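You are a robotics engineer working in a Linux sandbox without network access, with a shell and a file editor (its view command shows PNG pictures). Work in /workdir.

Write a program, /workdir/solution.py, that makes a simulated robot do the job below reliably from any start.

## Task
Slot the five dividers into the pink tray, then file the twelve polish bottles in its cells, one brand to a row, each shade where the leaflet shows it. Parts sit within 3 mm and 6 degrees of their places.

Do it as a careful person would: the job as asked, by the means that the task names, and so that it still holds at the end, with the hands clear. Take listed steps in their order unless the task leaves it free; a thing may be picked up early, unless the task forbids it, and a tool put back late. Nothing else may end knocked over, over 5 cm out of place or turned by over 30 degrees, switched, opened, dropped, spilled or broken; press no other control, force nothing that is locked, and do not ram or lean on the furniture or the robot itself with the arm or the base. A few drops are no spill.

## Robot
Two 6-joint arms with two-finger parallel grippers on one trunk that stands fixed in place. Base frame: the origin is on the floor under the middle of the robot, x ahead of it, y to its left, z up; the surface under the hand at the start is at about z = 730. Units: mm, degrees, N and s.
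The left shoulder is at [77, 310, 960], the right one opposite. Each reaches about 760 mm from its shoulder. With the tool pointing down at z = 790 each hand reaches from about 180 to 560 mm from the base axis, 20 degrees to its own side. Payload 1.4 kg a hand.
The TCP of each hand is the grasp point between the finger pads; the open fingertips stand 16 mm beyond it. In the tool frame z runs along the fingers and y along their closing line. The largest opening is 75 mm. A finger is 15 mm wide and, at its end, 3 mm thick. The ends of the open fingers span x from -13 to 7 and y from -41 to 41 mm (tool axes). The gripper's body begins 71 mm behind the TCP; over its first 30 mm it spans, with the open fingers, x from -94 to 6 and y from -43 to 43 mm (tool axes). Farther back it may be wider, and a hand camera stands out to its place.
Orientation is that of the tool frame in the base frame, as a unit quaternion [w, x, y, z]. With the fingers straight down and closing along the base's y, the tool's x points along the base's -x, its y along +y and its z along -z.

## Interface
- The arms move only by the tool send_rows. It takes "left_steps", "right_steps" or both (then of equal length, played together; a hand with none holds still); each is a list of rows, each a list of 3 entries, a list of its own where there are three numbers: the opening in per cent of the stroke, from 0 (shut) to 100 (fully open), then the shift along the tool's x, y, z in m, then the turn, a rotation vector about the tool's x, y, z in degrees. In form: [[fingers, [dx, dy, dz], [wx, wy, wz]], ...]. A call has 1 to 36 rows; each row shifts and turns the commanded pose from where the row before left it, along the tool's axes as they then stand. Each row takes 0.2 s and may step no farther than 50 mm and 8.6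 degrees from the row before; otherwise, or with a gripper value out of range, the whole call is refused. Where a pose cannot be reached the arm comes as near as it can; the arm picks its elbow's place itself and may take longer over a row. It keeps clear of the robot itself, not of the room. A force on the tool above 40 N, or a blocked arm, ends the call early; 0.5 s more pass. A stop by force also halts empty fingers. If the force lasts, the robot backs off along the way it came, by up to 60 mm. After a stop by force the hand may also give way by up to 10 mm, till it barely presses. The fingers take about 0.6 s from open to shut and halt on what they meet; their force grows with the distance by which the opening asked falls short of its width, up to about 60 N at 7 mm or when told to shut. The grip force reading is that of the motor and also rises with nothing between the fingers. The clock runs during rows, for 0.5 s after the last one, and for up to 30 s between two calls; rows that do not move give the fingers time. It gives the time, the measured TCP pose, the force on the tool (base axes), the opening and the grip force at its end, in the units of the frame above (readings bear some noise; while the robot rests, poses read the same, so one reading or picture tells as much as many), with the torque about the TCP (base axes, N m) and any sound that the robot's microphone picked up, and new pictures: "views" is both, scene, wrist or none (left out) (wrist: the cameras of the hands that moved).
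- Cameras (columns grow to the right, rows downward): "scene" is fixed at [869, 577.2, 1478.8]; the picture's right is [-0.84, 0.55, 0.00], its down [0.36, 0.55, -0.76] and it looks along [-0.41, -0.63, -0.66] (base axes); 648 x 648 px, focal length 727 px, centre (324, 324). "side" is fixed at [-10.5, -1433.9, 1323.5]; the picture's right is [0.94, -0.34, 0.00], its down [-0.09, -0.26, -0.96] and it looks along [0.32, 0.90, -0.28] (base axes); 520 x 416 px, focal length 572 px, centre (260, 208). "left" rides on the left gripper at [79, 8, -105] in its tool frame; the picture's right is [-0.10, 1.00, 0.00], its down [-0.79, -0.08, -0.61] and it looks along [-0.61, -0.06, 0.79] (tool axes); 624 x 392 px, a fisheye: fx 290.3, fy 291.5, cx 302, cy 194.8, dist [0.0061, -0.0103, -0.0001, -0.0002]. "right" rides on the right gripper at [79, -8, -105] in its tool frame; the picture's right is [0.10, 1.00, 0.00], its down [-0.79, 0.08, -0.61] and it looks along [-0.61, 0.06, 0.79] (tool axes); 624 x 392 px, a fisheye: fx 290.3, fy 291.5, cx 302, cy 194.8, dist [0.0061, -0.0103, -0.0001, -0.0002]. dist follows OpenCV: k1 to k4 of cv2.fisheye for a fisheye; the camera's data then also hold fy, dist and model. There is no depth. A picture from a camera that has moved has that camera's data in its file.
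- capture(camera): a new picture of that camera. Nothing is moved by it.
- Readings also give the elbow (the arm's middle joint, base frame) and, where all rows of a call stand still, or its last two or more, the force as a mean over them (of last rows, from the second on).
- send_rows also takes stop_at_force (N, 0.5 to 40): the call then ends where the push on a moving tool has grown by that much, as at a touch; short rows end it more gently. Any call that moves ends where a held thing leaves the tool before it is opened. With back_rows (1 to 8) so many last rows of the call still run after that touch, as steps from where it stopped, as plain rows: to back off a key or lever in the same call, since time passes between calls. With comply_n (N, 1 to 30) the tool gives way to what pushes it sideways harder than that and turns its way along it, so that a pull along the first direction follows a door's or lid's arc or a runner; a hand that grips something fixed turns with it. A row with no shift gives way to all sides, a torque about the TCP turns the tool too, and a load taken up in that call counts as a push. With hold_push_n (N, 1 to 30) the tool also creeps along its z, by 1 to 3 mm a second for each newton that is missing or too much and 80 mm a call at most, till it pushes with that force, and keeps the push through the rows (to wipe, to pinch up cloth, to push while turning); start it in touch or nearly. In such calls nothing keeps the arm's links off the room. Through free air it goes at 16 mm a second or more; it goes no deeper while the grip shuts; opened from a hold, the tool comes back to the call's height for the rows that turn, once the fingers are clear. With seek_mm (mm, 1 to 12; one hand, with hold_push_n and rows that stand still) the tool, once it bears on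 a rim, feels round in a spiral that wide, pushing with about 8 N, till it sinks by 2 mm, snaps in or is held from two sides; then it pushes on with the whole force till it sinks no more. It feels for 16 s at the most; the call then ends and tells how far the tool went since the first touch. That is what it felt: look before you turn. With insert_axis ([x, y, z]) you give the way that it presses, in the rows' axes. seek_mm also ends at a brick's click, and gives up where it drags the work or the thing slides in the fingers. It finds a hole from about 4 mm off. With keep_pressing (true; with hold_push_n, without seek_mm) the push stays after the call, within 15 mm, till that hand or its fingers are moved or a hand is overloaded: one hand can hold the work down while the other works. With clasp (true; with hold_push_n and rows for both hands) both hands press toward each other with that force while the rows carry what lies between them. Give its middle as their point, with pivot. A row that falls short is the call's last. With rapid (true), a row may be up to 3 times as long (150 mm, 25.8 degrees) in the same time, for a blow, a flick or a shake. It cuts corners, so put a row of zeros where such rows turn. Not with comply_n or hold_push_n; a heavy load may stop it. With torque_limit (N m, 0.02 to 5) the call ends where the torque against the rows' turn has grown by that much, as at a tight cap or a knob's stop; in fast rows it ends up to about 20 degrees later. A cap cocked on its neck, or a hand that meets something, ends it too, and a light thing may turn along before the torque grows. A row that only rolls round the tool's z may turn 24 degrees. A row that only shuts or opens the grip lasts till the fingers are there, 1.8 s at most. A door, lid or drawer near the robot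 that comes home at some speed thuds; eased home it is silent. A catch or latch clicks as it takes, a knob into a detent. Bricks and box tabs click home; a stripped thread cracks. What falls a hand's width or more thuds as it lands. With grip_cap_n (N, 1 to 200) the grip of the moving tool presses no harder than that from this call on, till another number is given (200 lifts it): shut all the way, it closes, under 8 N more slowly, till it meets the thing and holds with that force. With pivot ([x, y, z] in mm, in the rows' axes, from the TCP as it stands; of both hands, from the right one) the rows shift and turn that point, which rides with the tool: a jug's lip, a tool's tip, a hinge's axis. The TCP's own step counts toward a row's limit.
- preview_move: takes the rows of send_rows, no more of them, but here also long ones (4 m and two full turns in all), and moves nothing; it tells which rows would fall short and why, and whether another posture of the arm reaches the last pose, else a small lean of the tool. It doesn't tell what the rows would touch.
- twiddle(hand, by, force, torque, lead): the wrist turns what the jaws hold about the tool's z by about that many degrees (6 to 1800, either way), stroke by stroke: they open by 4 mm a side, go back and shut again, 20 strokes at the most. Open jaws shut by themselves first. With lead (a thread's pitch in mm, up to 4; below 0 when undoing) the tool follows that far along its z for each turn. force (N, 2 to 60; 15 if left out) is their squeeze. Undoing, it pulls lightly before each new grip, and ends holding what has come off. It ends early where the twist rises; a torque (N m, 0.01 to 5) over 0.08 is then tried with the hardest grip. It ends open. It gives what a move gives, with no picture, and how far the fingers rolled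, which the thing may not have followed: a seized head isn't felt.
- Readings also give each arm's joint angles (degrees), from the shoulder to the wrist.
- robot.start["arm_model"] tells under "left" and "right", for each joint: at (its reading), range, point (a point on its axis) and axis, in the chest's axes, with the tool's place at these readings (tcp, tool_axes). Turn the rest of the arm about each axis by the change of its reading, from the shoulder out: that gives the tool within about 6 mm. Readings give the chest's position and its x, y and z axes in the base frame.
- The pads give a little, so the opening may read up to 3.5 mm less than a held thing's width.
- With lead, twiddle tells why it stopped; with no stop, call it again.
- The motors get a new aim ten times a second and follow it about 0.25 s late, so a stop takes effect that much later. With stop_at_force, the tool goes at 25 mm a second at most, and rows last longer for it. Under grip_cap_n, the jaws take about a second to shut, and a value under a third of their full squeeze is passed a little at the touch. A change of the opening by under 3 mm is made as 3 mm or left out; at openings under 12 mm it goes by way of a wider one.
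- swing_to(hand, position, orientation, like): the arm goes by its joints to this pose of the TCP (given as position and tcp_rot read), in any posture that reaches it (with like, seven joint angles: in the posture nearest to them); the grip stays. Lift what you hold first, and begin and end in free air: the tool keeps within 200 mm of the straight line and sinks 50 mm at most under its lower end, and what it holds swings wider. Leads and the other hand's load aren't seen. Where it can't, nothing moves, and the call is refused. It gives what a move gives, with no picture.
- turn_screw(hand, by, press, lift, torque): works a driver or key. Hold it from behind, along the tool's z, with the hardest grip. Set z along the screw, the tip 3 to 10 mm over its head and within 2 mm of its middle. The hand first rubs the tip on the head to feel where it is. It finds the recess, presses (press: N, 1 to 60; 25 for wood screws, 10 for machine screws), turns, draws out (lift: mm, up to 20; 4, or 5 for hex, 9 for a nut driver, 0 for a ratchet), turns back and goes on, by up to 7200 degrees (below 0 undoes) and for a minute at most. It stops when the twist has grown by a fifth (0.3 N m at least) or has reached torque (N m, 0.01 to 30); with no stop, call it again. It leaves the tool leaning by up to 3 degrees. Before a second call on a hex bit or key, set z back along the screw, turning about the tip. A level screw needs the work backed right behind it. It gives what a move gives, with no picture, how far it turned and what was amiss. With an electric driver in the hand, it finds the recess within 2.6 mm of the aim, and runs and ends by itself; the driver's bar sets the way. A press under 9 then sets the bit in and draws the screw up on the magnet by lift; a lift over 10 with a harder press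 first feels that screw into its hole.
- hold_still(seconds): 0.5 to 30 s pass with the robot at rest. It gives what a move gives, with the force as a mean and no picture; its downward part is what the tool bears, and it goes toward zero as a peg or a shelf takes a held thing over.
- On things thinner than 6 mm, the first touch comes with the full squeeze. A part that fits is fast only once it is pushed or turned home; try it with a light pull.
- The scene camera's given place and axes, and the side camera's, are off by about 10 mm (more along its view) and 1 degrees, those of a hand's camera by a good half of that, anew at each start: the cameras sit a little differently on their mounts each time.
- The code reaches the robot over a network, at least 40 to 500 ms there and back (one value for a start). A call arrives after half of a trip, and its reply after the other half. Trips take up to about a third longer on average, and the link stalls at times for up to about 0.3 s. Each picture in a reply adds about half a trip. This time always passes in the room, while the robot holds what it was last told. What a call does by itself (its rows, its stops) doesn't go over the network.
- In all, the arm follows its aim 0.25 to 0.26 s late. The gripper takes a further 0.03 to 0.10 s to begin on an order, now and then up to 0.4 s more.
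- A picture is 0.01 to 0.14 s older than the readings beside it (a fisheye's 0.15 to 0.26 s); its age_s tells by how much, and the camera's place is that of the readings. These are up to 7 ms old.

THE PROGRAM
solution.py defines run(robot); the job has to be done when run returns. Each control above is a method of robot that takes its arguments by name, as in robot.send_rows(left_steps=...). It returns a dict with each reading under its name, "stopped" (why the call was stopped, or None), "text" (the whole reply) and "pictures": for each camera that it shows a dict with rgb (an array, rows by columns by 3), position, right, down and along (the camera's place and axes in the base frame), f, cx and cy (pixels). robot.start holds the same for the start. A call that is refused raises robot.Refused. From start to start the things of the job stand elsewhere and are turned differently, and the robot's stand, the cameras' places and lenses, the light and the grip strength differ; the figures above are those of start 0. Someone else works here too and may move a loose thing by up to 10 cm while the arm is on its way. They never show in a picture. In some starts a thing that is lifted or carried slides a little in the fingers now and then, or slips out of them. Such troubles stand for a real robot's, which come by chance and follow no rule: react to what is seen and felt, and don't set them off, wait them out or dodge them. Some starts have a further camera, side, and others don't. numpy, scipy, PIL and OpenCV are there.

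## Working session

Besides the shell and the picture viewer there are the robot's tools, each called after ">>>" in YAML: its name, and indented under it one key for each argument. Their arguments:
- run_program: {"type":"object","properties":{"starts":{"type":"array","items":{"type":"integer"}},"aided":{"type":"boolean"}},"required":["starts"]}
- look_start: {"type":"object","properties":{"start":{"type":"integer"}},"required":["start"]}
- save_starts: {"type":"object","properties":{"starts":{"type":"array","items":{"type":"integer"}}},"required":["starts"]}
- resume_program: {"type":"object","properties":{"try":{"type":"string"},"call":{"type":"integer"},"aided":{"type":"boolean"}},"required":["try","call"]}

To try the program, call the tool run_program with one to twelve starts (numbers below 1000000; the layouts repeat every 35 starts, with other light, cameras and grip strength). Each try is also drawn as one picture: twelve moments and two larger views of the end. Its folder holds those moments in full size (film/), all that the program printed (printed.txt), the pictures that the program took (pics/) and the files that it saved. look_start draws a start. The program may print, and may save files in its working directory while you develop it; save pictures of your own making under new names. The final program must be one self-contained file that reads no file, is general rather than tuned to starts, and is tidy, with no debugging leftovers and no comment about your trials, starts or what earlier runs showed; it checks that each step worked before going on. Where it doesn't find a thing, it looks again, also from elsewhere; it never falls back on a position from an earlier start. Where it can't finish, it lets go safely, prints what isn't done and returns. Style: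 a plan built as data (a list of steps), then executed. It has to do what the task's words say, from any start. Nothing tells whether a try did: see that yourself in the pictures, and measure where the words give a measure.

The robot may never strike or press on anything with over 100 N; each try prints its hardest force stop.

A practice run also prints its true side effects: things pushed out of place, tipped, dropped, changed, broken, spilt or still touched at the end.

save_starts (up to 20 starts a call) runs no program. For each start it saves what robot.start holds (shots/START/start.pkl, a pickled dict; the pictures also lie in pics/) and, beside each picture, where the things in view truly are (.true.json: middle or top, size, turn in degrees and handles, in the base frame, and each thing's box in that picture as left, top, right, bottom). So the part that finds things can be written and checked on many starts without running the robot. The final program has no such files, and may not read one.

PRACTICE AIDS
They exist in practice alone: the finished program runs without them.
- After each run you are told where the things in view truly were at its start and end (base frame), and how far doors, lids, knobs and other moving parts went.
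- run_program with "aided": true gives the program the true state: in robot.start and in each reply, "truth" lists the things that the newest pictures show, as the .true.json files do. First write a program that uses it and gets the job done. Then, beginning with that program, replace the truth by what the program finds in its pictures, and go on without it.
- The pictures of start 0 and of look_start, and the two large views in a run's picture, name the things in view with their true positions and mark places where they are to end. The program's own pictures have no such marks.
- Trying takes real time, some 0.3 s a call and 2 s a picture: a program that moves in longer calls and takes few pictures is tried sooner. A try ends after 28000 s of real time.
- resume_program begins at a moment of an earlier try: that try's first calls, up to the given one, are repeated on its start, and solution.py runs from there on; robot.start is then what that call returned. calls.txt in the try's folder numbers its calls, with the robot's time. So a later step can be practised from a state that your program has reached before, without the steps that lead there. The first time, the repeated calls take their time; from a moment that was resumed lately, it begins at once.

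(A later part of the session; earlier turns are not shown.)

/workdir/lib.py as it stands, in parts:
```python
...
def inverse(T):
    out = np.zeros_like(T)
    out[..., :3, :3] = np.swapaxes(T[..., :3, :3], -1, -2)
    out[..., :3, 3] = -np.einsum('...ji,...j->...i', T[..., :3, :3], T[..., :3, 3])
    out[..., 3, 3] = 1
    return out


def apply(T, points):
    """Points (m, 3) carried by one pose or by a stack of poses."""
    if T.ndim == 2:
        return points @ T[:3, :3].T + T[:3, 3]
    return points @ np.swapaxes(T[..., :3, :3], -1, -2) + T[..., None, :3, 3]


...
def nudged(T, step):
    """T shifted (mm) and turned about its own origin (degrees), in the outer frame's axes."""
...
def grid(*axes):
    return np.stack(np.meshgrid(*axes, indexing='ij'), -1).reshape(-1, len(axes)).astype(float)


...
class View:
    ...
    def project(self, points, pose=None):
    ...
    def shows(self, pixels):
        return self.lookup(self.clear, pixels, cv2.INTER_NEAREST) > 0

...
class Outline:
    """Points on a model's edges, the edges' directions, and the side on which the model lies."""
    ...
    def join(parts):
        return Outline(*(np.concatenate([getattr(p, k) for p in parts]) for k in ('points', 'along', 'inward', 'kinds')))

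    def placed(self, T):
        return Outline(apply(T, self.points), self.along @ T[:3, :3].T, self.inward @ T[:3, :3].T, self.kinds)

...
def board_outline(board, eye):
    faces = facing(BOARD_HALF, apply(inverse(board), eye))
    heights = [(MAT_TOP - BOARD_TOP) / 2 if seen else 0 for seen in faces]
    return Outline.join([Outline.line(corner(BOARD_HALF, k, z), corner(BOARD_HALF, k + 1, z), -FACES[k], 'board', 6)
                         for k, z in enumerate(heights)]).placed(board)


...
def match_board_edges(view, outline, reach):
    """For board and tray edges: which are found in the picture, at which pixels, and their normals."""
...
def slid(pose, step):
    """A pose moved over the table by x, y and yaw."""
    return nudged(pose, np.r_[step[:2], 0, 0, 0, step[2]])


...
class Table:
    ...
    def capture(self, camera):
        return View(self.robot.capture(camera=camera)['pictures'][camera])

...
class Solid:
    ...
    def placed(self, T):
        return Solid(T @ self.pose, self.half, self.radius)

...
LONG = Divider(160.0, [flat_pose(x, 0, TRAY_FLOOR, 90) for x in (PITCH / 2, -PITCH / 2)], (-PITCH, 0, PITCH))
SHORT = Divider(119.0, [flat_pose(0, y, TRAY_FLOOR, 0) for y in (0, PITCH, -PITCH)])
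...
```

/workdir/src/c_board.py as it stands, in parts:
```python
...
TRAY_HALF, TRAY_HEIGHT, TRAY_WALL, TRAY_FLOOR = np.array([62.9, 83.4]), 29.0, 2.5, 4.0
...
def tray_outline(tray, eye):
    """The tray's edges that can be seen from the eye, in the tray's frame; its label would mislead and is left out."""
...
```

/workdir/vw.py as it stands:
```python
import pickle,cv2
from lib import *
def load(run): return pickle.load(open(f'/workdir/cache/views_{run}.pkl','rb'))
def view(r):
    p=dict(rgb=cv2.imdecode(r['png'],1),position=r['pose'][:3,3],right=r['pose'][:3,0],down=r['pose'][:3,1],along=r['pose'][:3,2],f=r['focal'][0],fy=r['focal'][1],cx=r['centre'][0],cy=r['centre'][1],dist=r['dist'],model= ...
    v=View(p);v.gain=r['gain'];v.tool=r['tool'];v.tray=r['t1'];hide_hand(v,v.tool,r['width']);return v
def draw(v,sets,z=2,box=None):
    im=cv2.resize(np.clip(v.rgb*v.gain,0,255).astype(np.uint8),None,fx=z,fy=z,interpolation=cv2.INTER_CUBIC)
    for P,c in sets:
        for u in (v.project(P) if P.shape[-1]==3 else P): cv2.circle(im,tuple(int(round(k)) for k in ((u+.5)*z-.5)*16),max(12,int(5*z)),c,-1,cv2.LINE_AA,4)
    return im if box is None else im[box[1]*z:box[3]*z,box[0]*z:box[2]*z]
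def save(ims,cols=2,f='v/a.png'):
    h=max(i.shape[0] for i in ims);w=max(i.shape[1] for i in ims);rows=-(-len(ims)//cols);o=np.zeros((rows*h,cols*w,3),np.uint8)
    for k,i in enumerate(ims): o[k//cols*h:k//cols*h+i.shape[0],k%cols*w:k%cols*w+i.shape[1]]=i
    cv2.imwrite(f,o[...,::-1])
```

```bash
cd /workdir && ./lg 028_start374 30 160 | grep -v -E ' look | held '
```

```text
30 recognise long divider 1 [-0.6 2.4 0 0 0 0] 0.83 80
31 take long divider 1 miss [1.8 -0.5 -0.8 0 0.1 0] q [25.3 21.6 134.4 12.3 67.4 -63.6]
32 width 1.6/2.0
35 over [2.5 -0.1 -2.1 2.5 -1 -1.1]
37 down 1 [-1.8 -1 -0.1 -1.8 -1.1 0.7] felt [-0.9 -0.6 0.1]
40 down 1 [1 0.3 -0.9 1 0.7 -0.2] felt [1 0.5 -0.4]
41 down 2 [-4 -0.3 9.4 -4 -1 6.3] felt [-4 -0.6 7.9]
45 down 1 [1 -0.7 -1.4 1 -0.3 -0.7] felt [1.5 -0.4 -1.9]
46 down 2 [-5.6 1.6 9.8 -5.7 0.2 5.6] felt [-5.7 0.9 7.7]
50 down 1 [-0.6 2.5 -3.8 -0.6 2.3 -3.7] felt [0.2 1.9 -3.4]
53 down 1 [-0.6 -1.9 1.3 -0.6 -1.8 1] felt [0 -1.5 1]
56 down 1 [0.2 1.1 -1 0.2 1.3 -0.9] felt [0.2 0.8 -1]
57 down 2 [-5 2 8.7 -5 0.8 4.9] felt [-5 1.4 6.8]
61 down 1 [-0.5 0.2 -0.7 -0.5 -0.3 -0.4] felt [0.5 -0.1 -0.4]
62 down 2 [-2.2 0.9 1.3 -2.2 0 0.4] felt [-2.2 0.4 0.9]
63 down 3 [0.1 -0.8 3.8 0.1 -1 3.8] felt [0.1 -0.9 3.8]
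66 recognise long divider 1 [-2.8 0 -4.1 0.2 0.2 0.2] 0.89 80
66 DONE is_seated long divider 1 [0.4 0.2]
66 MOVE long divider 2 left 2.5 grip [23.6 0 27.9] [-0.2 0 -1] to [491.7 17.9 740] [0 0 1]
68 recognise long divider 2 [0 2.9 0 0 0 0] 0.86 80
69 take long divider 2 miss [0.1 -0.7 0.4 0.2 0 -0.5] q [30.3 31.2 117.5 25.7 81.2 -60.2]
70 width 1.6/2.0
73 over [1 0.6 -0.4 1 0.9 1]
75 down 1 [0.7 -2.6 -0.4 0.7 -1.1 -0.3] felt [0.4 -1.3 -1]
78 down 1 [-0.3 -0.7 -2 -0.3 0.3 -1.8] felt [-0.2 0.2 -1.7]
79 down 2 [-2.6 2.7 1.6 -2.6 1.8 0.2] felt [-2.6 2.2 0.9]
80 down 3 [0.3 0.8 0 0.3 1.1 -0.6] felt [0.3 0.9 -0.3]
83 recognise long divider 2 [-0.1 -1 -0.4 0.1 -0.1 0.1] 0.89 80
83 DONE is_seated long divider 2 [0.7 0.1]
83 MOVE short divider 1 left 3.6 grip [4.6 0 27.5] [-0.3 0 -0.9] to [512.7 19.1 740] [0 0 1]
85 recognise short divider 1 [0 0.2 0 0 0 0.1] 0.84 53
86 take short divider 1 miss [1.1 0 1.1 -0.4 0.5 -0.1] q [47 48.7 85.7 29.7 76.6 -42.3]
87 width 1.6/2.0
90 over [-0.1 1.4 -2.1 -0.1 1.2 -1.7]
92 down 1 [-1.7 -1 0.7 -1.7 -0.9 0.5] felt [-0.5 -0.6 0.4]
95 down 1 [0.2 0.5 0.4 0.2 0.2 0] felt [0.2 0.2 0.1]
96 down 2 [-4.3 0.9 12.6 -4.3 0.6 10.5] felt [-4.3 0.8 11.6]
100 down 1 [-0.1 1.7 1.3 -0.1 1.5 1.6] felt [-0.3 1.5 1.5]
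103 down 1 [-0.4 -1.1 0.2 -0.4 -1.1 0.2] felt [-0.6 -1.3 0.2]
104 down 2 [-5.8 -0.4 11.1 -5.8 0.2 8.5] felt [-5.8 -0.1 9.8]
108 down 1 [0.1 -0.4 0.7 0.1 -0.1 1] felt [0.1 0 0.6]
109 down 2 [-6.6 -0.8 11.1 -6.6 0.1 8.7] felt [-6.6 -0.3 9.9]
113 down 1 [0.7 -1.8 -0.6 0.7 -1.9 -0.3] felt [0.6 -1.9 -0.7]
116 down 1 [1.6 -0.1 -2 1.6 0.4 -0.8] felt [1.5 0.1 -1.2]
117 down 2 [-3.6 0.2 12.2 -3.7 0.6 10.2] felt [-3.7 0.4 11.2]
119 MISHAP the short divider 1 would not go in
121 over [1.4 0.9 -0.1 1.4 1.7 -0.5]
123 down 1 [-0.3 0.6 0.6 -0.3 0.2 0.5] felt [-1 0.4 0.7]
124 down 2 [-5.2 -0.3 10.3 -5.2 -0.2 7.7] felt [-5.2 -0.3 9]
128 down 1 [0.7 0.5 -0.4 0.7 0.2 -0.1] felt [0.9 0.8 -0.2]
129 down 2 [-6.1 0.1 10.8 -6.1 0.6 8.5] felt [-6.1 0.4 9.7]
133 down 1 [1.2 1.1 0.6 1.2 1.2 0.8] felt [1.2 1.1 0.8]
134 down 2 [-3.6 1 11.7 -3.6 1.1 9.9] felt [-3.6 1.1 10.8]
138 down 1 [1.4 1 0.1 1.4 0.8 1] felt [1.1 0.5 0.5]
139 down 2 [-3.5 0 12 -3.5 -0.1 10.2] felt [-3.5 -0.1 11.1]
143 down 1 [1.8 0.6 -1.3 1.8 0.9 -0.8] felt [1.3 0.1 -1.3]
144 down 2 [-4.8 1.2 10.9 -4.8 1.3 8.7] felt [-4.8 1.2 9.8]
148 down 1 [1.5 0 -3.6 1.4 0.1 -3] felt [1.4 0.1 -2.9]
149 down 2 [-3 0.9 3.9 -3.1 1.4 2.3] felt [-3.1 1.1 3.1]
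150 down 3 [-0.1 1.2 1.5 -0.1 1.3 1.1] felt [-0.1 1.2 1.3]
153 recognise short divider 1 [-0.3 -1.6 -1.6 0.1 0.5 0.1] 0.84 53
153 DONE is_seated short divider 1 [0.4 0.3]
153 MOVE short divider 2 left 3.2 grip [4.6 0 27.5] [-0.3 0 -0.9] to [508.2 59.6 740] [0 0 1]
155 recognise short divider 2 [-0.3 0.5 0 0 0 0.1] 0.84 53
156 take short divider 2 miss [-0.7 0 -1.4 -0.3 -0.1 0.1] q [50 43.9 94.1 25.2 76.9 -39.3]
157 width 1.6/2.0
160 over [4.1 3.9 -2.6 4.1 3.6 -1]
```

```bash
cd /workdir && export OMP_NUM_THREADS=1 OPENBLAS_NUM_THREADS=1; cat src/c_board.py | head -60; cat > t107.py <<'E'
import sys
from vw import *
A={r['n']:r for r in load(sys.argv[1])};ims=[]
for n in map(int,sys.argv[2:]):
    r=A[n];v=view(r);sh=LONG if 'long' in r['held'] else SHORT;p=r['tool']@r['hold']
    e=apply(p,grid([-sh.length/2,sh.length/2],[-1,1],[0,26]));u=v.project(e);u=u[v.shows(u)].mean(0).astype(int)
    rim=apply(r['t1'],np.vstack([grid([-1,1]*(TRAY_HALF[0]-k*TRAY_WALL)*np.ones(2),np.arange(-80,81,4),[TRAY_HEIGHT]) for k in (0,1)]))
    ims.append(draw(v,[(e,(0,255,0)),(rim,(0,0,255))],6,(u[0]-50,max(0,u[1]-45),u[0]+50,max(0,u[1]-45)+110)))
save(ims,3)
E
python3 t107.py 028_start374 90 95 103 108 123 148
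```

```text
# ---------------------------------------------------------- board and tray

MAT_TOP, BOARD_TOP = 730.0, 736.0
BOARD_HALF, MAT_HALF_WIDTH = np.array([160.0, 290.0]), 360.0
TRAY_HALF, TRAY_HEIGHT, TRAY_WALL, TRAY_FLOOR = np.array([62.9, 83.4]), 29.0, 2.5, 4.0
LABEL_HALF, DIVIDER_THICKNESS = 44.0, 2.0
CORNERS = np.array([[-1, -1], [1, -1], [1, 1], [-1, 1]])
FACES = np.array([[0, -1, 0], [1, 0, 0], [0, 1, 0], [-1, 0, 0]])


@dataclass
class Match:
    """How many of a model's edge points were found in a picture, of how many that are in view."""
    found: int
    expected: int

    @property
    def share(self):
        return self.found / (self.expected + 10)


def tints(colours):
    """Logarithms of red and of blue over green."""
    log = np.log(colours.astype(np.float32) + 6)
    return log[..., 0] - log[..., 1], log[..., 2] - log[..., 1]


def is_pink(colours):
    red, blue = tints(colours)
    return (red > 0.5) & (blue > 0.12) & (red > blue)


def is_wood(colours):
    red, blue = tints(colours)
    return (red > -0.02) & (red < 0.42) & (blue < -0.08) & (blue > -0.75) & (colours[..., 0] > 70)


def is_mat(colours):
    red, blue = tints(colours)
    return (red < -0.12) & (red > -0.6) & (np.abs(blue) < 0.2) & (colours[..., 1] > 45)


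def corner(half, k, z):
    return np.r_[CORNERS[k % 4] * half, z]


def facing(half, eye):
    return [FACES[k] @ (eye - corner(half, k, 0)) > 0 for k in range(4)]


def board_outline(board, eye):
    faces = facing(BOARD_HALF, apply(inverse(board), eye))
    heights = [(MAT_TOP - BOARD_TOP) / 2 if seen else 0 for seen in faces]
    return Outline.join([Outline.line(corner(BOARD_HALF, k, z), corner(BOARD_HALF, k + 1, z), -FACES[k], 'board', 6)
                         for k, z in enumerate(heights)]).placed(board)


def tray_outline(tray, eye):
    """The tray's edges that can be seen from the eye, in the tray's frame; its label would mislead and is left out."""
    faces = facing(TRAY_HALF, apply(inverse(tray), eye))Traceback (most recent call last):
  File "/workdir/t107.py", line 7, in <module>
    rim=apply(r['t1'],np.vstack([grid([-1,1]*(TRAY_HALF[0]-k*TRAY_WALL)*np.ones(2),np.arange(-80,81,4),[TRAY_HEIGHT]) for k in (0,1)]))
                                      ~~~~~~^^~~~~~~~~~~~~~~~~~~~~~~~~~
TypeError: can't multiply sequence by non-int of type 'numpy.float64'
```

View /workdir/v/a.png

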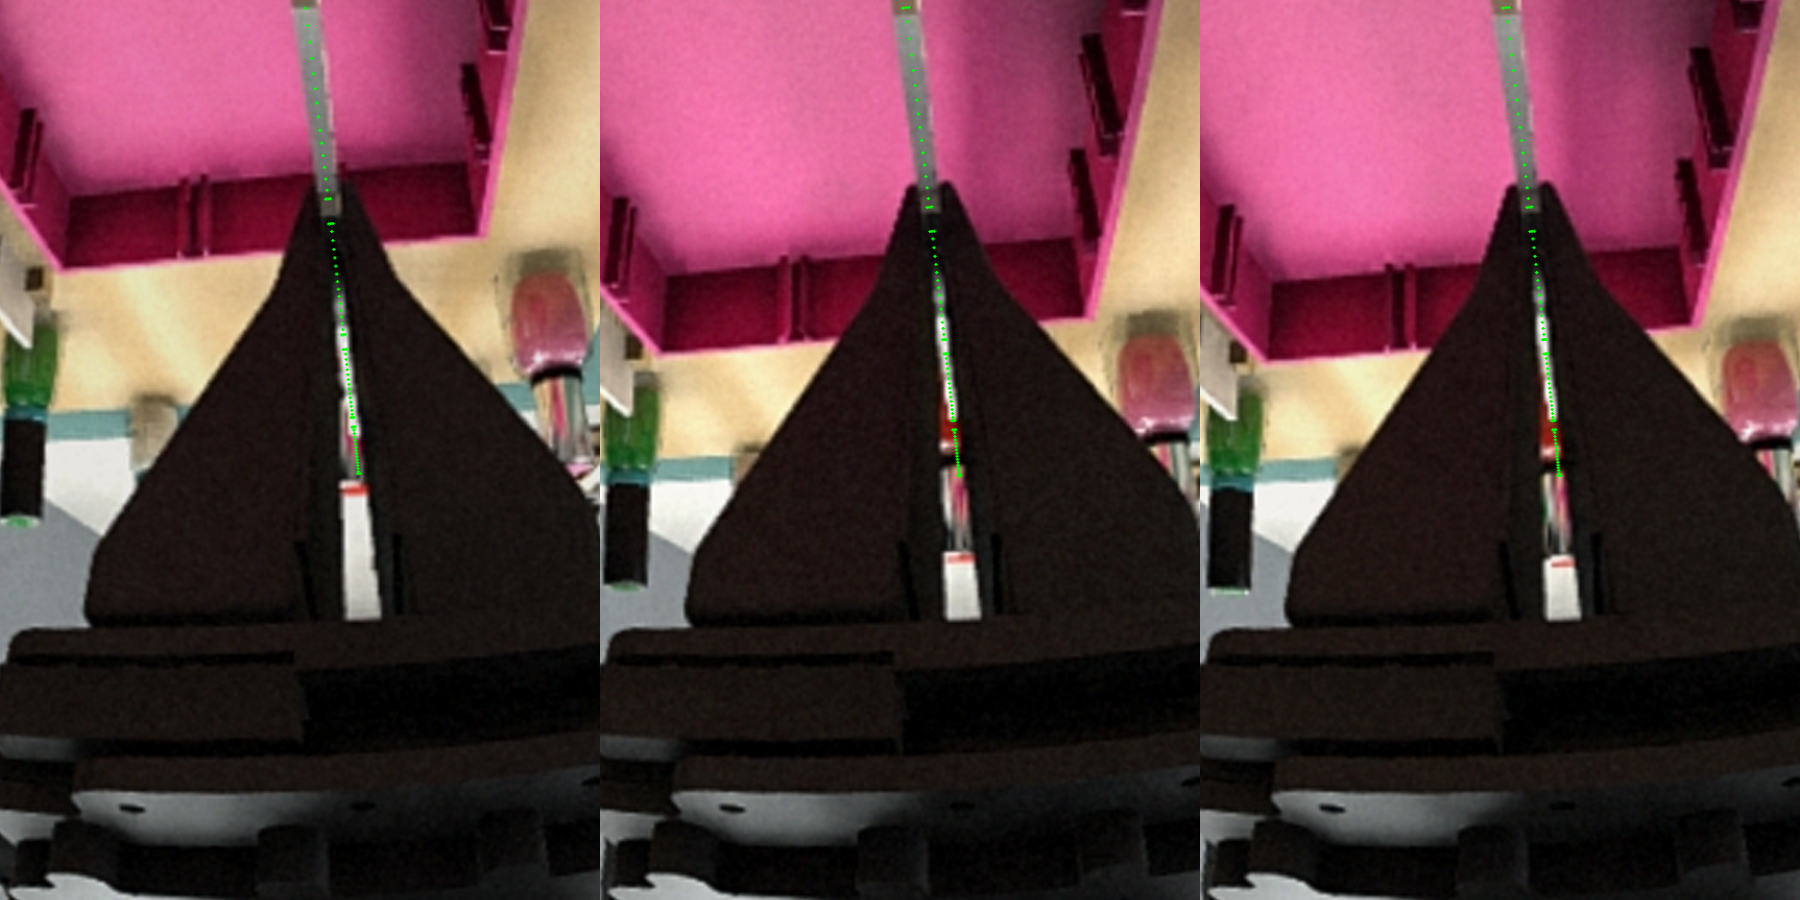

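```bash
cd /workdir && export OMP_NUM_THREADS=1 OPENBLAS_NUM_THREADS=1; sed -i 's/grid(\[-1,1\]\*(TRAY_HALF\[0\]-k\*TRAY_WALL)\*np.ones(2)/grid(np.array([-1,1])*(TRAY_HALF[0]-k*TRAY_WALL)/' t107.py; python3 t107.py 028_start374 90 95 103 108 123 148
```

```text
(no output)
```

View /workdir/v/a.png

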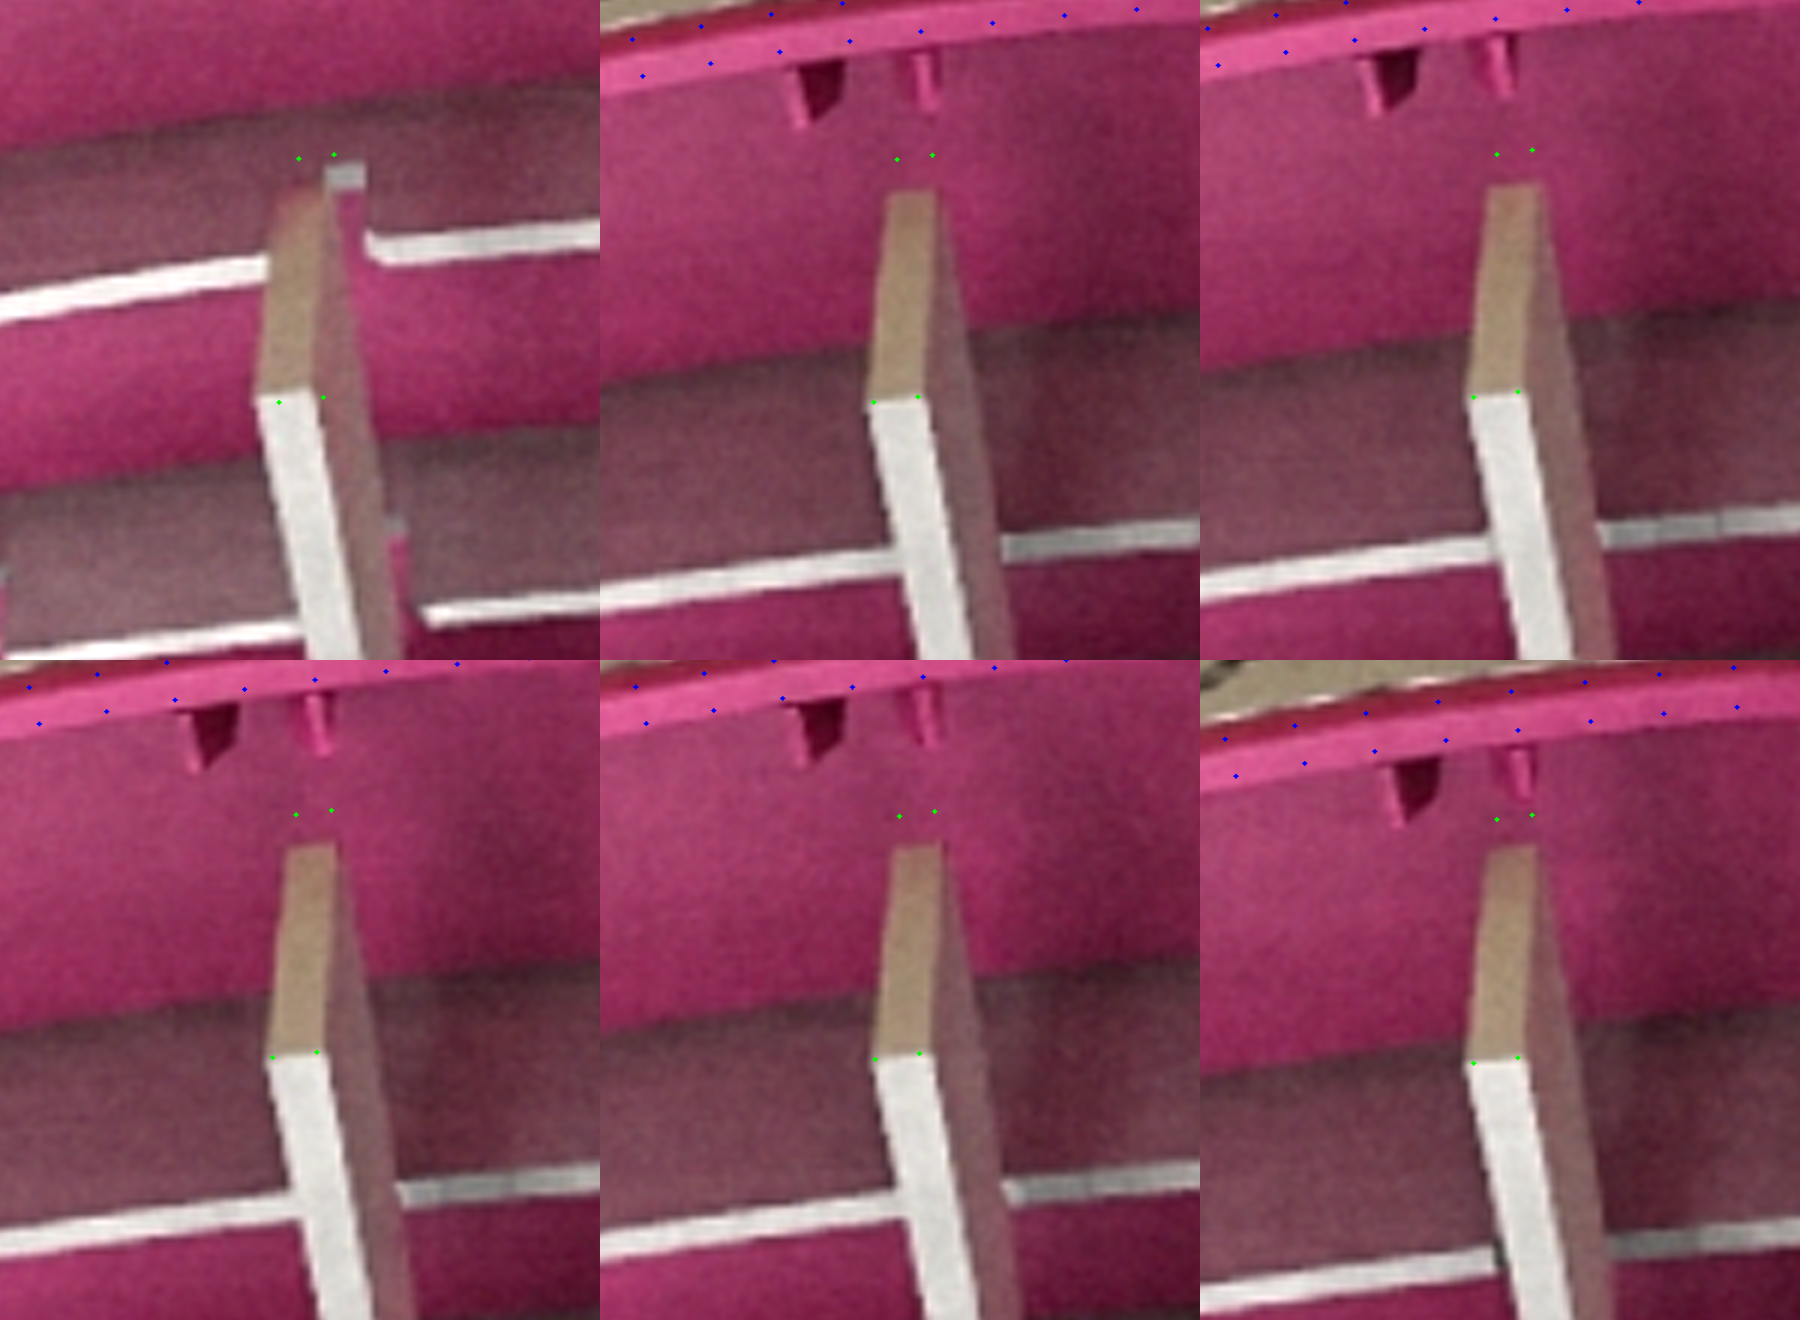

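```bash
cd /workdir && export OMP_NUM_THREADS=1 OPENBLAS_NUM_THREADS=1; cat > t107.py <<'E'
import sys
from vw import *
ims=[]
for a in sys.argv[1:]:
    run,n=a.split(':');r=min((r for r in load(run) if r['held']),key=lambda r:abs(r['n']-int(n)))
    v=view(r);sh=LONG if 'long' in r['held'] else SHORT;p=r['tool']@r['hold']
    e=apply(p,grid([-sh.length/2,sh.length/2],[-1,1],[0,26]));u=v.project(e);u=u[u[:,1]<u[:,1].mean()].mean(0).astype(int)
    rim=apply(r['t1'],np.vstack([grid(np.array([-1,1])*(TRAY_HALF[0]-k*TRAY_WALL),np.arange(-80,81,4),[TRAY_HEIGHT]) for k in (0,1)]+[grid(np.arange(-60,61,4),np.array([-1,1])*(TRAY_HALF[1]-k*TRAY_WALL),[TRAY_HEIGHT]) for k in (0,1)]))
    ims.append(draw(v,[(e,(0,255,0)),(rim,(0,0,255))],5,(u[0]-40,max(0,u[1]-45),u[0]+40,max(0,u[1]-45)+90)))
save(ims,4)
E
python3 t107.py 028_start365:65 028_start365:79 028_start372:81 028_start378:118 028_start374:166 028_start374:187 028_start368:114 028_start374:61
```

```text
(no output)
```

View /workdir/v/a.png

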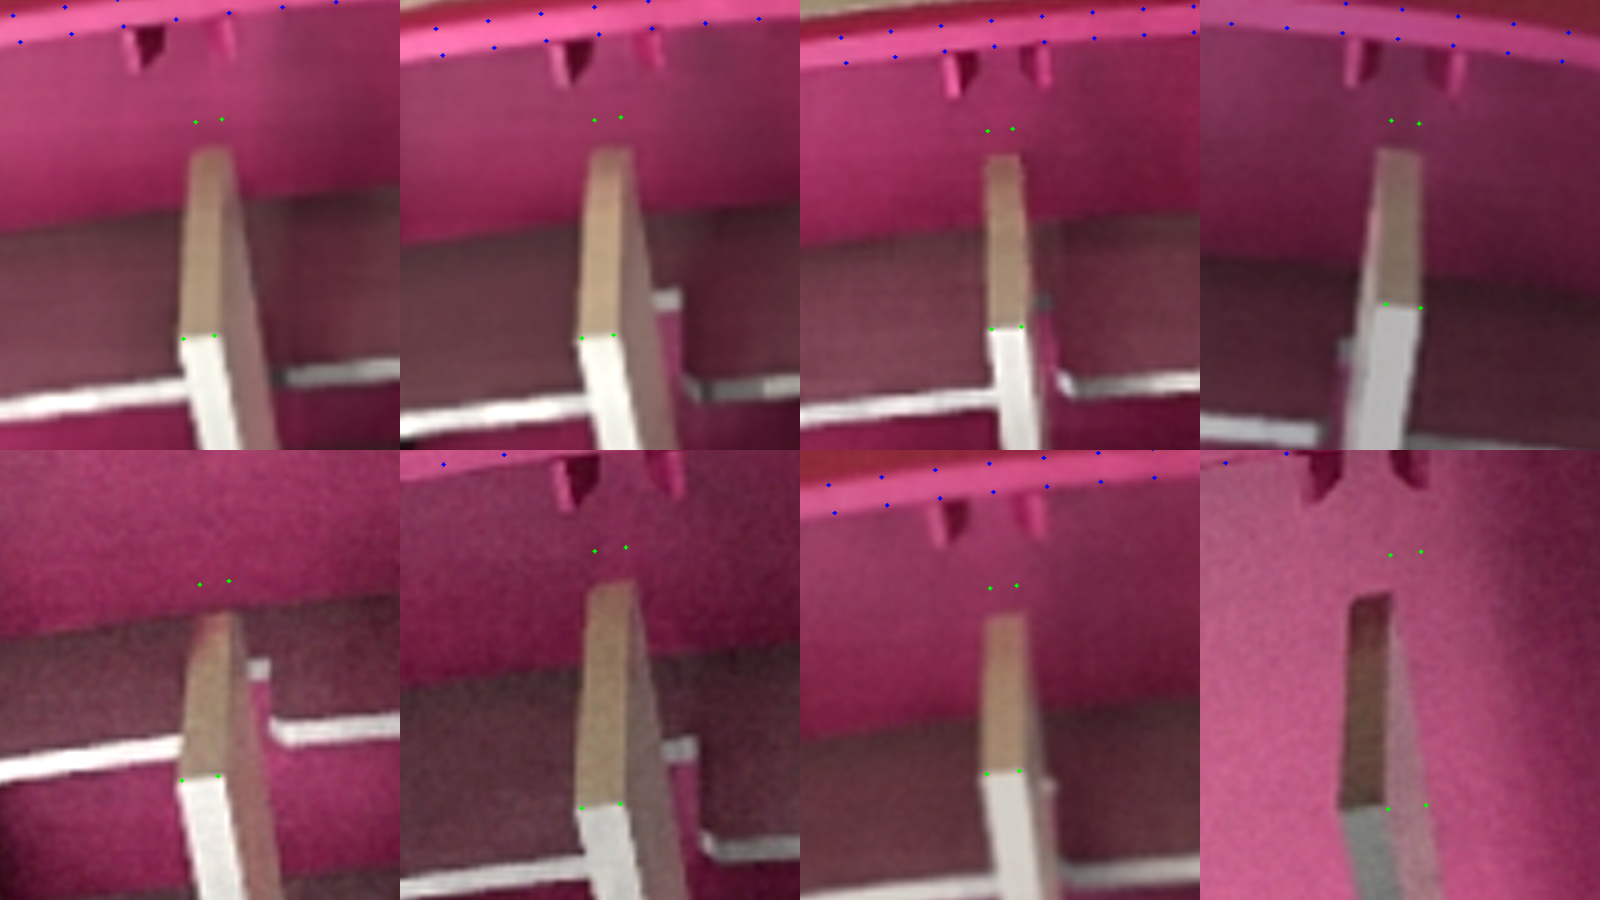

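```bash
cd /workdir && export OMP_NUM_THREADS=1 OPENBLAS_NUM_THREADS=1; sed -n 58,115p src/c_board.py; cat > t108.py <<'E'
import sys
from vw import *
ims=[]
for a in sys.argv[1:]:
    run,n=a.split(':');r=min((r for r in load(run) if r['held']),key=lambda r:abs(r['n']-int(n)))
    v=view(r);T=r['t1']
    o=tray_outline(T,v.eye);o=o[0] if isinstance(o,tuple) else o
    ribs=np.vstack([grid([-60.4,60.4],[y+s for y in (-41,0,41) for s in (-2.8,2.8)],[29]),grid([x+s for x in (-20.5,20.5) for s in (-2.8,2.8)],[-80.9,80.9],[29]),grid([-20.5,20.5],[y+s for y in (-41,0,41) for s in (-3,3)],[30])])
    ims.append(draw(v,[(apply(T,o.points),(0,0,255)),(apply(T,ribs),(0,255,0))],3,(10,0,614,300)))
save(ims,1)
E
python3 t108.py 028_start374:95 028_start374:103
```

```text
def tray_outline(tray, eye):
    """The tray's edges that can be seen from the eye, in the tray's frame; its label would mislead and is left out."""
    faces = facing(TRAY_HALF, apply(inverse(tray), eye))
    lines = []
    for k, out in enumerate(FACES):
        outer = (TRAY_HALF, 0, Z, 'tray') if faces[k] else (TRAY_HALF, TRAY_HEIGHT, -out, 'tray')
        lines += [Outline.line(corner(half, k, z), corner(half, k + 1, z), inward, kind, 3, 4)
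                  for half, z, inward, kind in (outer, (TRAY_HALF - TRAY_WALL, TRAY_HEIGHT, out, 'rim'))]
        if faces[k] != faces[k - 1]:
            inward = -FACES[k - 1] if faces[k] else -out
            lines.append(Outline.line(corner(TRAY_HALF, k, 0), corner(TRAY_HALF, k, TRAY_HEIGHT), inward, 'tray', 3, 3))
    outline = Outline.join(lines)
    x, y, z = outline.points.T
    return outline.only((x > 0) | (np.abs(y) > LABEL_HALF) | (z > 1))


def match_board_edges(view, outline, reach):
    """For board and tray edges: which are found in the picture, at which pixels, and their normals."""
    lines = Profiles(view, outline, reach)
    c = lines.colours
    pink, wood, mat = is_pink(c), is_wood(c), is_mat(c)
    scores = {'board': lines.rise(c[..., 0] - 0.76 * c[..., 1]) * lines.at(wood, 5) * lines.at(mat, -5),
              'tray': lines.rise(0.4 * c[..., 0] - c[..., 1]) * lines.at(pink, 5) * lines.at(wood | mat, -5),
              'rim': lines.rise(c[..., 0]) * lines.at(pink, 0) * lines.at(pink, -4) * (reach < 4),
              'ridge': lines.white_ridge(DIVIDER_THICKNESS * view.scale_at(outline.points)) * lines.at(~wood, -8) * lines.at(~wood, 8)}
    score = sum(s * (outline.kinds == kind)[:, None] for kind, s in scores.items())
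    found, pixels = lines.best(score, 10)
    return found, pixels[found], lines.normals[found]


def slid(pose, step):
    """A pose moved over the table by x, y and yaw."""
    return nudged(pose, np.r_[step[:2], 0, 0, 0, step[2]])


def fit_view(view, board, tray, ridges, prior, reaches):
    """Fit the camera's pose and the tray's place to the edges of board and tray, and to the ridges of its dividers.

    Returns their nine changes, the information on these, and for board and tray how many
    edge points match and how many are in view."""
    guess, x = view.pose, np.zeros(9)
    for reach in reaches:
        view.pose, placed = nudged(guess, x[:6]), slid(tray, x[6:])
        fixed, moving = board_outline(board, view.eye), Outline.join([tray_outline(placed, view.eye), *ridges])
        outline = Outline.join([fixed, moving.placed(placed)])
        found, pixels, normals = match_board_edges(view, outline, reach)
        fixed, moving = fixed.points[found[:len(fixed.points)]], moving.points[found[len(fixed.points):]]

        def residuals(x):
            points = np.vstack([fixed, apply(slid(tray, x[6:]), moving)])
            return ((view.project(points, nudged(guess, x[:6])) - pixels) * normals).sum(1)

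        x, information, left = solve(residuals, x, prior, max(0.4, reach / 6), noise=max(0.7, reach / 4), rounds=3)
    shown = view.shows(view.project(outline.points))
    view.pose = guess
    matching = outline.kinds[found][np.abs(left) < 1]
    return x, information - prior, {kind: Match((matching == kind).sum(), (outline.kinds[shown] == kind).sum())
                                    for kind in ('board', 'tray', 'ridge')}
```

View /workdir/v/a.png

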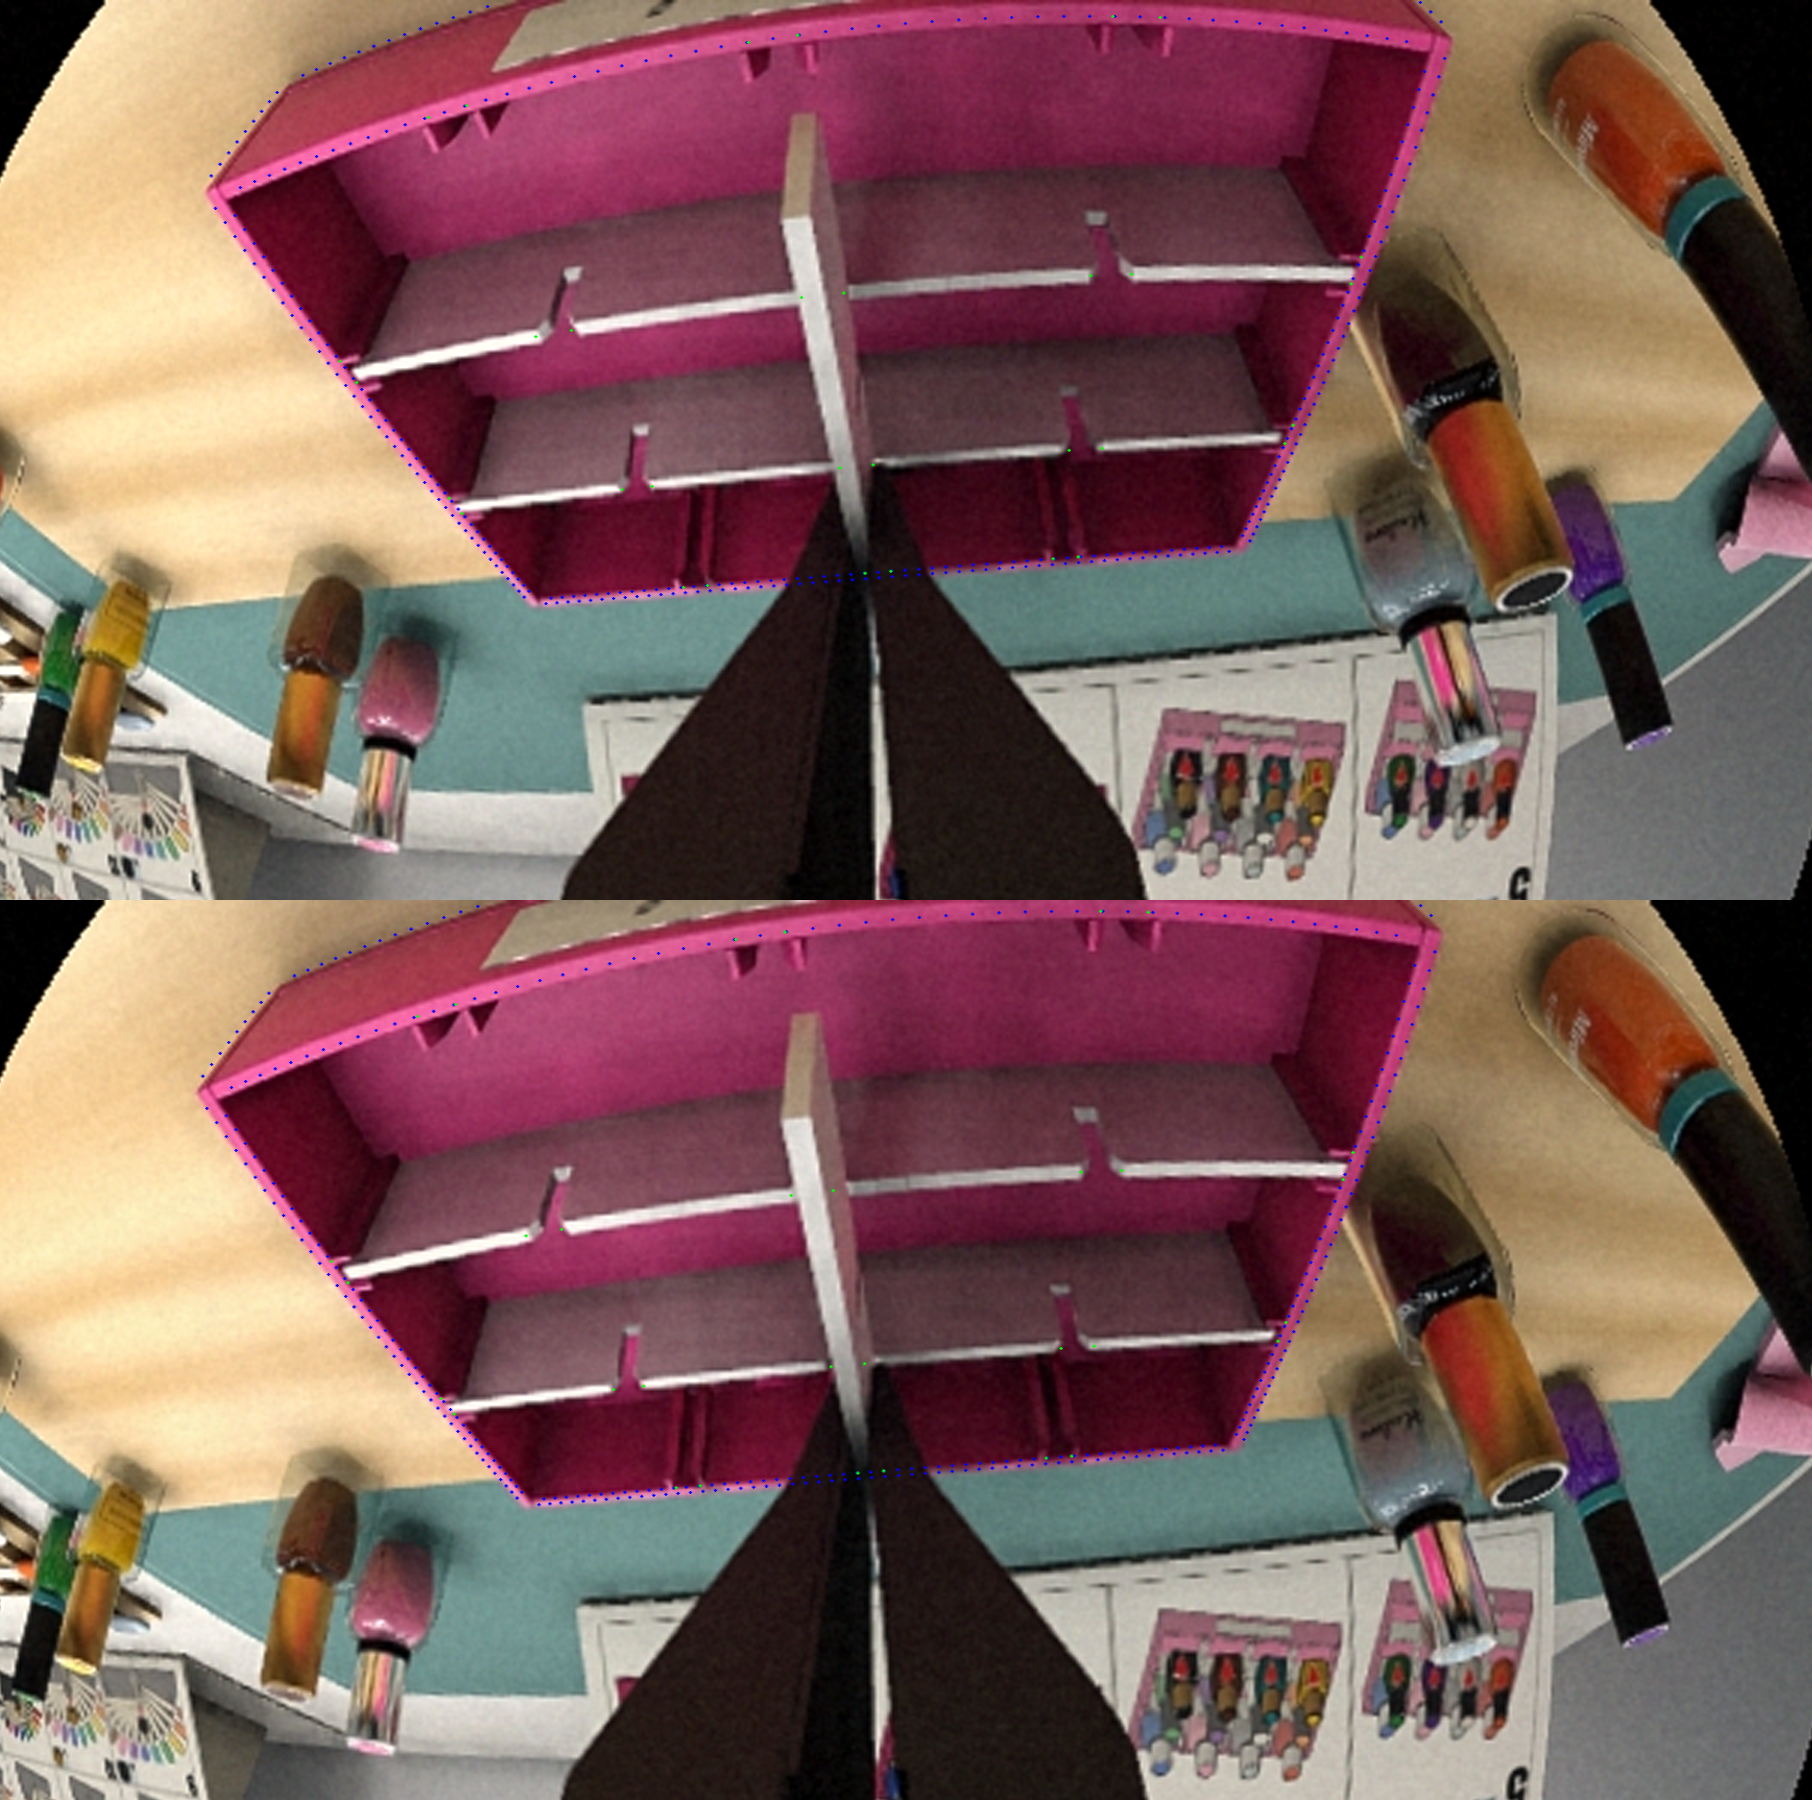

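```bash
cd /workdir && export OMP_NUM_THREADS=1 OPENBLAS_NUM_THREADS=1; cat > t109.py <<'E'
"""joint lens check over close tray views"""
import sys
from vw import *
from scipy.optimize import least_squares
np.set_printoptions(precision=2,suppress=True,linewidth=220)
for run in sys.argv[1:]:
  for arm in ('left','right'):
    A=[r for r in load(run) if r['arm']==arm and r['held'] and 'divider' in r['held']]
    A=A[::max(1,len(A)//8)]
    if len(A)<3: continue
    D=[]
    for r in A:
        v=view(r);T=r['t1'];o=Outline.join([tray_outline(T,v.eye).placed(T)]);b=board_outline(r['board'],v.eye)
        f,px,n=match_board_edges(v,o,3.9);fb,pb,nb=match_board_edges(v,b,3.9);D.append((v,T,apply(inverse(T),o.points[f]),px,n,b.points[fb],pb,nb,v.focal.copy(),v.centre.copy(),np.array(v.dist,float)))
    def res(x,lens,wb=1):
        out=[]
        for k,(v,T,P,px,n,B,pb,nb,f0,c0,d0) in enumerate(D):
            y=x[5+9*k:14+9*k];v.focal=f0*(1+lens*x[[0,1]]/100);v.centre=c0+lens*x[2:4];v.dist=d0+[lens*x[4]/100,0,0,0];C=nudged(v.pose,y[:6])
            out+=[((v.project(apply(slid(T,y[6:]),P),C)-px)*n).sum(1),wb*((v.project(B,C)-pb)*nb).sum(1),y*0.05]
        return np.concatenate(out+[x[:5]*0.01])
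    x0=np.zeros(5+9*len(D));m=lambda r:np.percentile(np.abs(r),[50,90])
    print(run,arm,'f',D[0][8],D[0][9],D[0][10]*100,'start',m(res(x0,0)))
    for lens in (0,1):
        s=least_squares(res,x0,args=(lens,),loss='cauchy',f_scale=0.7,max_nfev=12);print('   lens',lens,m(s.fun),s.x[:5],'cam move',np.abs(s.x[5:].reshape(-1,9)).mean(0)[:6])
E
time python3 t109.py 028_start374 028_start365 028_start372 028_start378 028_start368
```

```text
028_start374 left f [290.3 291.5] [302.  194.8] [ 0.61 -1.03 -0.01 -0.02] start [0.19 1.15]
   lens 0 [0.18 0.53] [0. 0. 0. 0. 0.] cam move [0.88 1.01 0.38 0.07 0.2  0.11]
   lens 1 [0.16 0.44] [ 0.42  1.07  4.35 -1.06 -0.65] cam move [1.89 2.31 1.06 0.17 0.34 0.53]
028_start365 left f [290.3 291.5] [302.  194.8] [ 0.61 -1.03 -0.01 -0.02] start [0.2  0.61]
   lens 0 [0.19 0.5 ] [0. 0. 0. 0. 0.] cam move [0.3  4.03 0.23 0.09 0.06 0.12]
   lens 1 [0.17 0.46] [ 0.34  0.64  1.5  -0.74 -0.56] cam move [0.84 7.81 0.53 0.11 0.23 0.15]
028_start372 left f [290.3 291.5] [302.  194.8] [ 0.61 -1.03 -0.01 -0.02] start [0.16 0.54]
   lens 0 [0.16 0.47] [0. 0. 0. 0. 0.] cam move [0.16 1.01 0.16 0.06 0.03 0.09]
   lens 1 [0.14 0.44] [ 0.38  0.78  0.55 -0.58 -0.63] cam move [0.86 2.16 0.42 0.15 0.2  0.09]
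028_start378 right f [290.3 291.5] [302.  194.8] [ 0.61 -1.03 -0.01 -0.02] start [0.21 0.68]
   lens 0 [0.2  0.53] [0. 0. 0. 0. 0.] cam move [0.3  1.6  0.22 0.08 0.08 0.11]
   lens 1 [0.19 0.53] [ 0.64  1.29 -0.28  0.52 -0.6 ] cam move [0.9  1.48 0.4  0.29 0.2  0.13]
028_start368 left f [290.3 291.5] [302.  194.8] [ 0.61 -1.03 -0.01 -0.02] start [0.17 0.72]
   lens 0 [0.2  0.58] [0. 0. 0. 0. 0.] cam move [0.39 1.84 0.17 0.05 0.1  0.07]
   lens 1 [0.19 0.54] [ 0.43  1.04  0.88  0.45 -0.64] cam move [0.78 6.71 0.5  0.24 0.26 0.15]
real	0m22.218s
user	0m21.717s
sys	0m0.350s
```

```bash
cd /workdir && sed -n 94,100p runs/028_start374/calls.txt; cat > solution.py <<'E'
import pickle,cv2
def run(robot):
    r=robot.capture(camera='left');p=r['pictures']['left']
    pickle.dump(r,open('stuck.pkl','wb'))
    for t in r['truth']:
        if 'divider' in t['name']: print(t['name'],t.get('centre'),t.get('tilt'),t.get('turn'))
    print(robot.start['left_wrist_force'],robot.start['left_position'])
E
```

```text
94 191.8 s send_rows
95 191.9 s capture
96 194.1 s send_rows
97 196.1 s send_rows
98 196.2 s capture
99 198.8 s send_rows
100 198.9 s capture
```

>>> resume_program:
  try: "028_start374"
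  call: 96
  aided: true

```text
start 374: the program ran to its end; ended at 194 s after 1 calls; force stops 0; side effects: file short2 is still touched; picture: runs/029_start374/film.png
truly, at the start (base frame, mm): long divider middle [320.0, 120.0, 749.0], turned -90.0 degrees; long divider middle [357.0, 120.0, 749.0], turned -90.0 degrees; short divider middle [307.0, -50.0, 749.0], turned -90.0 degrees; short divider middle [340.0, -50.0, 749.0], turned -90.0 degrees; short divider middle [373.0, -50.0, 749.0], turned -90.0 degrees; polish bottle middle [498.0, -226.0, 776.0], turned 119.0 degrees; polish bottle middle [584.0, 176.0, 776.0], turned -50.0 degrees; polish bottle middle [644.0, -138.0, 770.0], turned -58.0 degrees; polish bottle middle [497.0, 314.0, 776.0], turned 113.0 degrees; polish bottle middle [456.0, 173.0, 778.0], turned 28.0 degrees; polish bottle middle [425.0, -250.0, 778.0], turned -48.0 degrees; polish bottle middle [594.0, 252.0, 778.0], turned -146.0 degrees; polish bottle middle [610.0, -314.0, 772.0], turned 69.0 degrees; polish bottle middle [577.0, -226.0, 772.0], turned -166.0 degrees; polish bottle middle [377.0, 264.0, 772.0], turned 48.0 degrees; polish bottle middle [589.0, -129.0, 772.0], turned 100.0 degrees
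truly, at the end (base frame, mm): long divider middle [526.0, 36.0, 753.0], turned -89.0 degrees; long divider middle [485.0, 37.0, 753.0], turned -89.0 degrees; short divider middle [307.0, -50.0, 749.0], turned -90.0 degrees; short divider middle [340.0, -50.0, 749.0], turned -90.0 degrees; short divider middle [506.0, 40.0, 782.0], turned 0.0 degrees; polish bottle middle [498.0, -226.0, 776.0], turned 119.0 degrees; polish bottle middle [584.0, 176.0, 776.0], turned -50.0 degrees; polish bottle middle [644.0, -138.0, 770.0], turned -58.0 degrees; polish bottle middle [497.0, 314.0, 776.0], turned 113.0 degrees; polish bottle middle [456.0, 173.0, 778.0], turned 28.0 degrees; polish bottle middle [425.0, -250.0, 778.0], turned -48.0 degrees; polish bottle middle [594.0, 252.0, 778.0], turned -146.0 degrees; polish bottle middle [610.0, -314.0, 772.0], turned 69.0 degrees; polish bottle middle [577.0, -226.0, 772.0], turned -166.0 degrees; polish bottle middle [377.0, 264.0, 772.0], turned 48.0 degrees; polish bottle middle [589.0, -129.0, 772.0], turned 100.0 degrees
long divider [526.0, 36.0, 753.0] 0 None
long divider [485.0, 37.0, 753.0] 0 None
short divider [307.0, -50.0, 749.0] 0 None
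short divider [340.0, -50.0, 749.0] 0 None
short divider [506.0, 40.0, 782.0] 3 None
[-5.9, 4.0, 5.2] [502.0, 37.7, 793.8]
```

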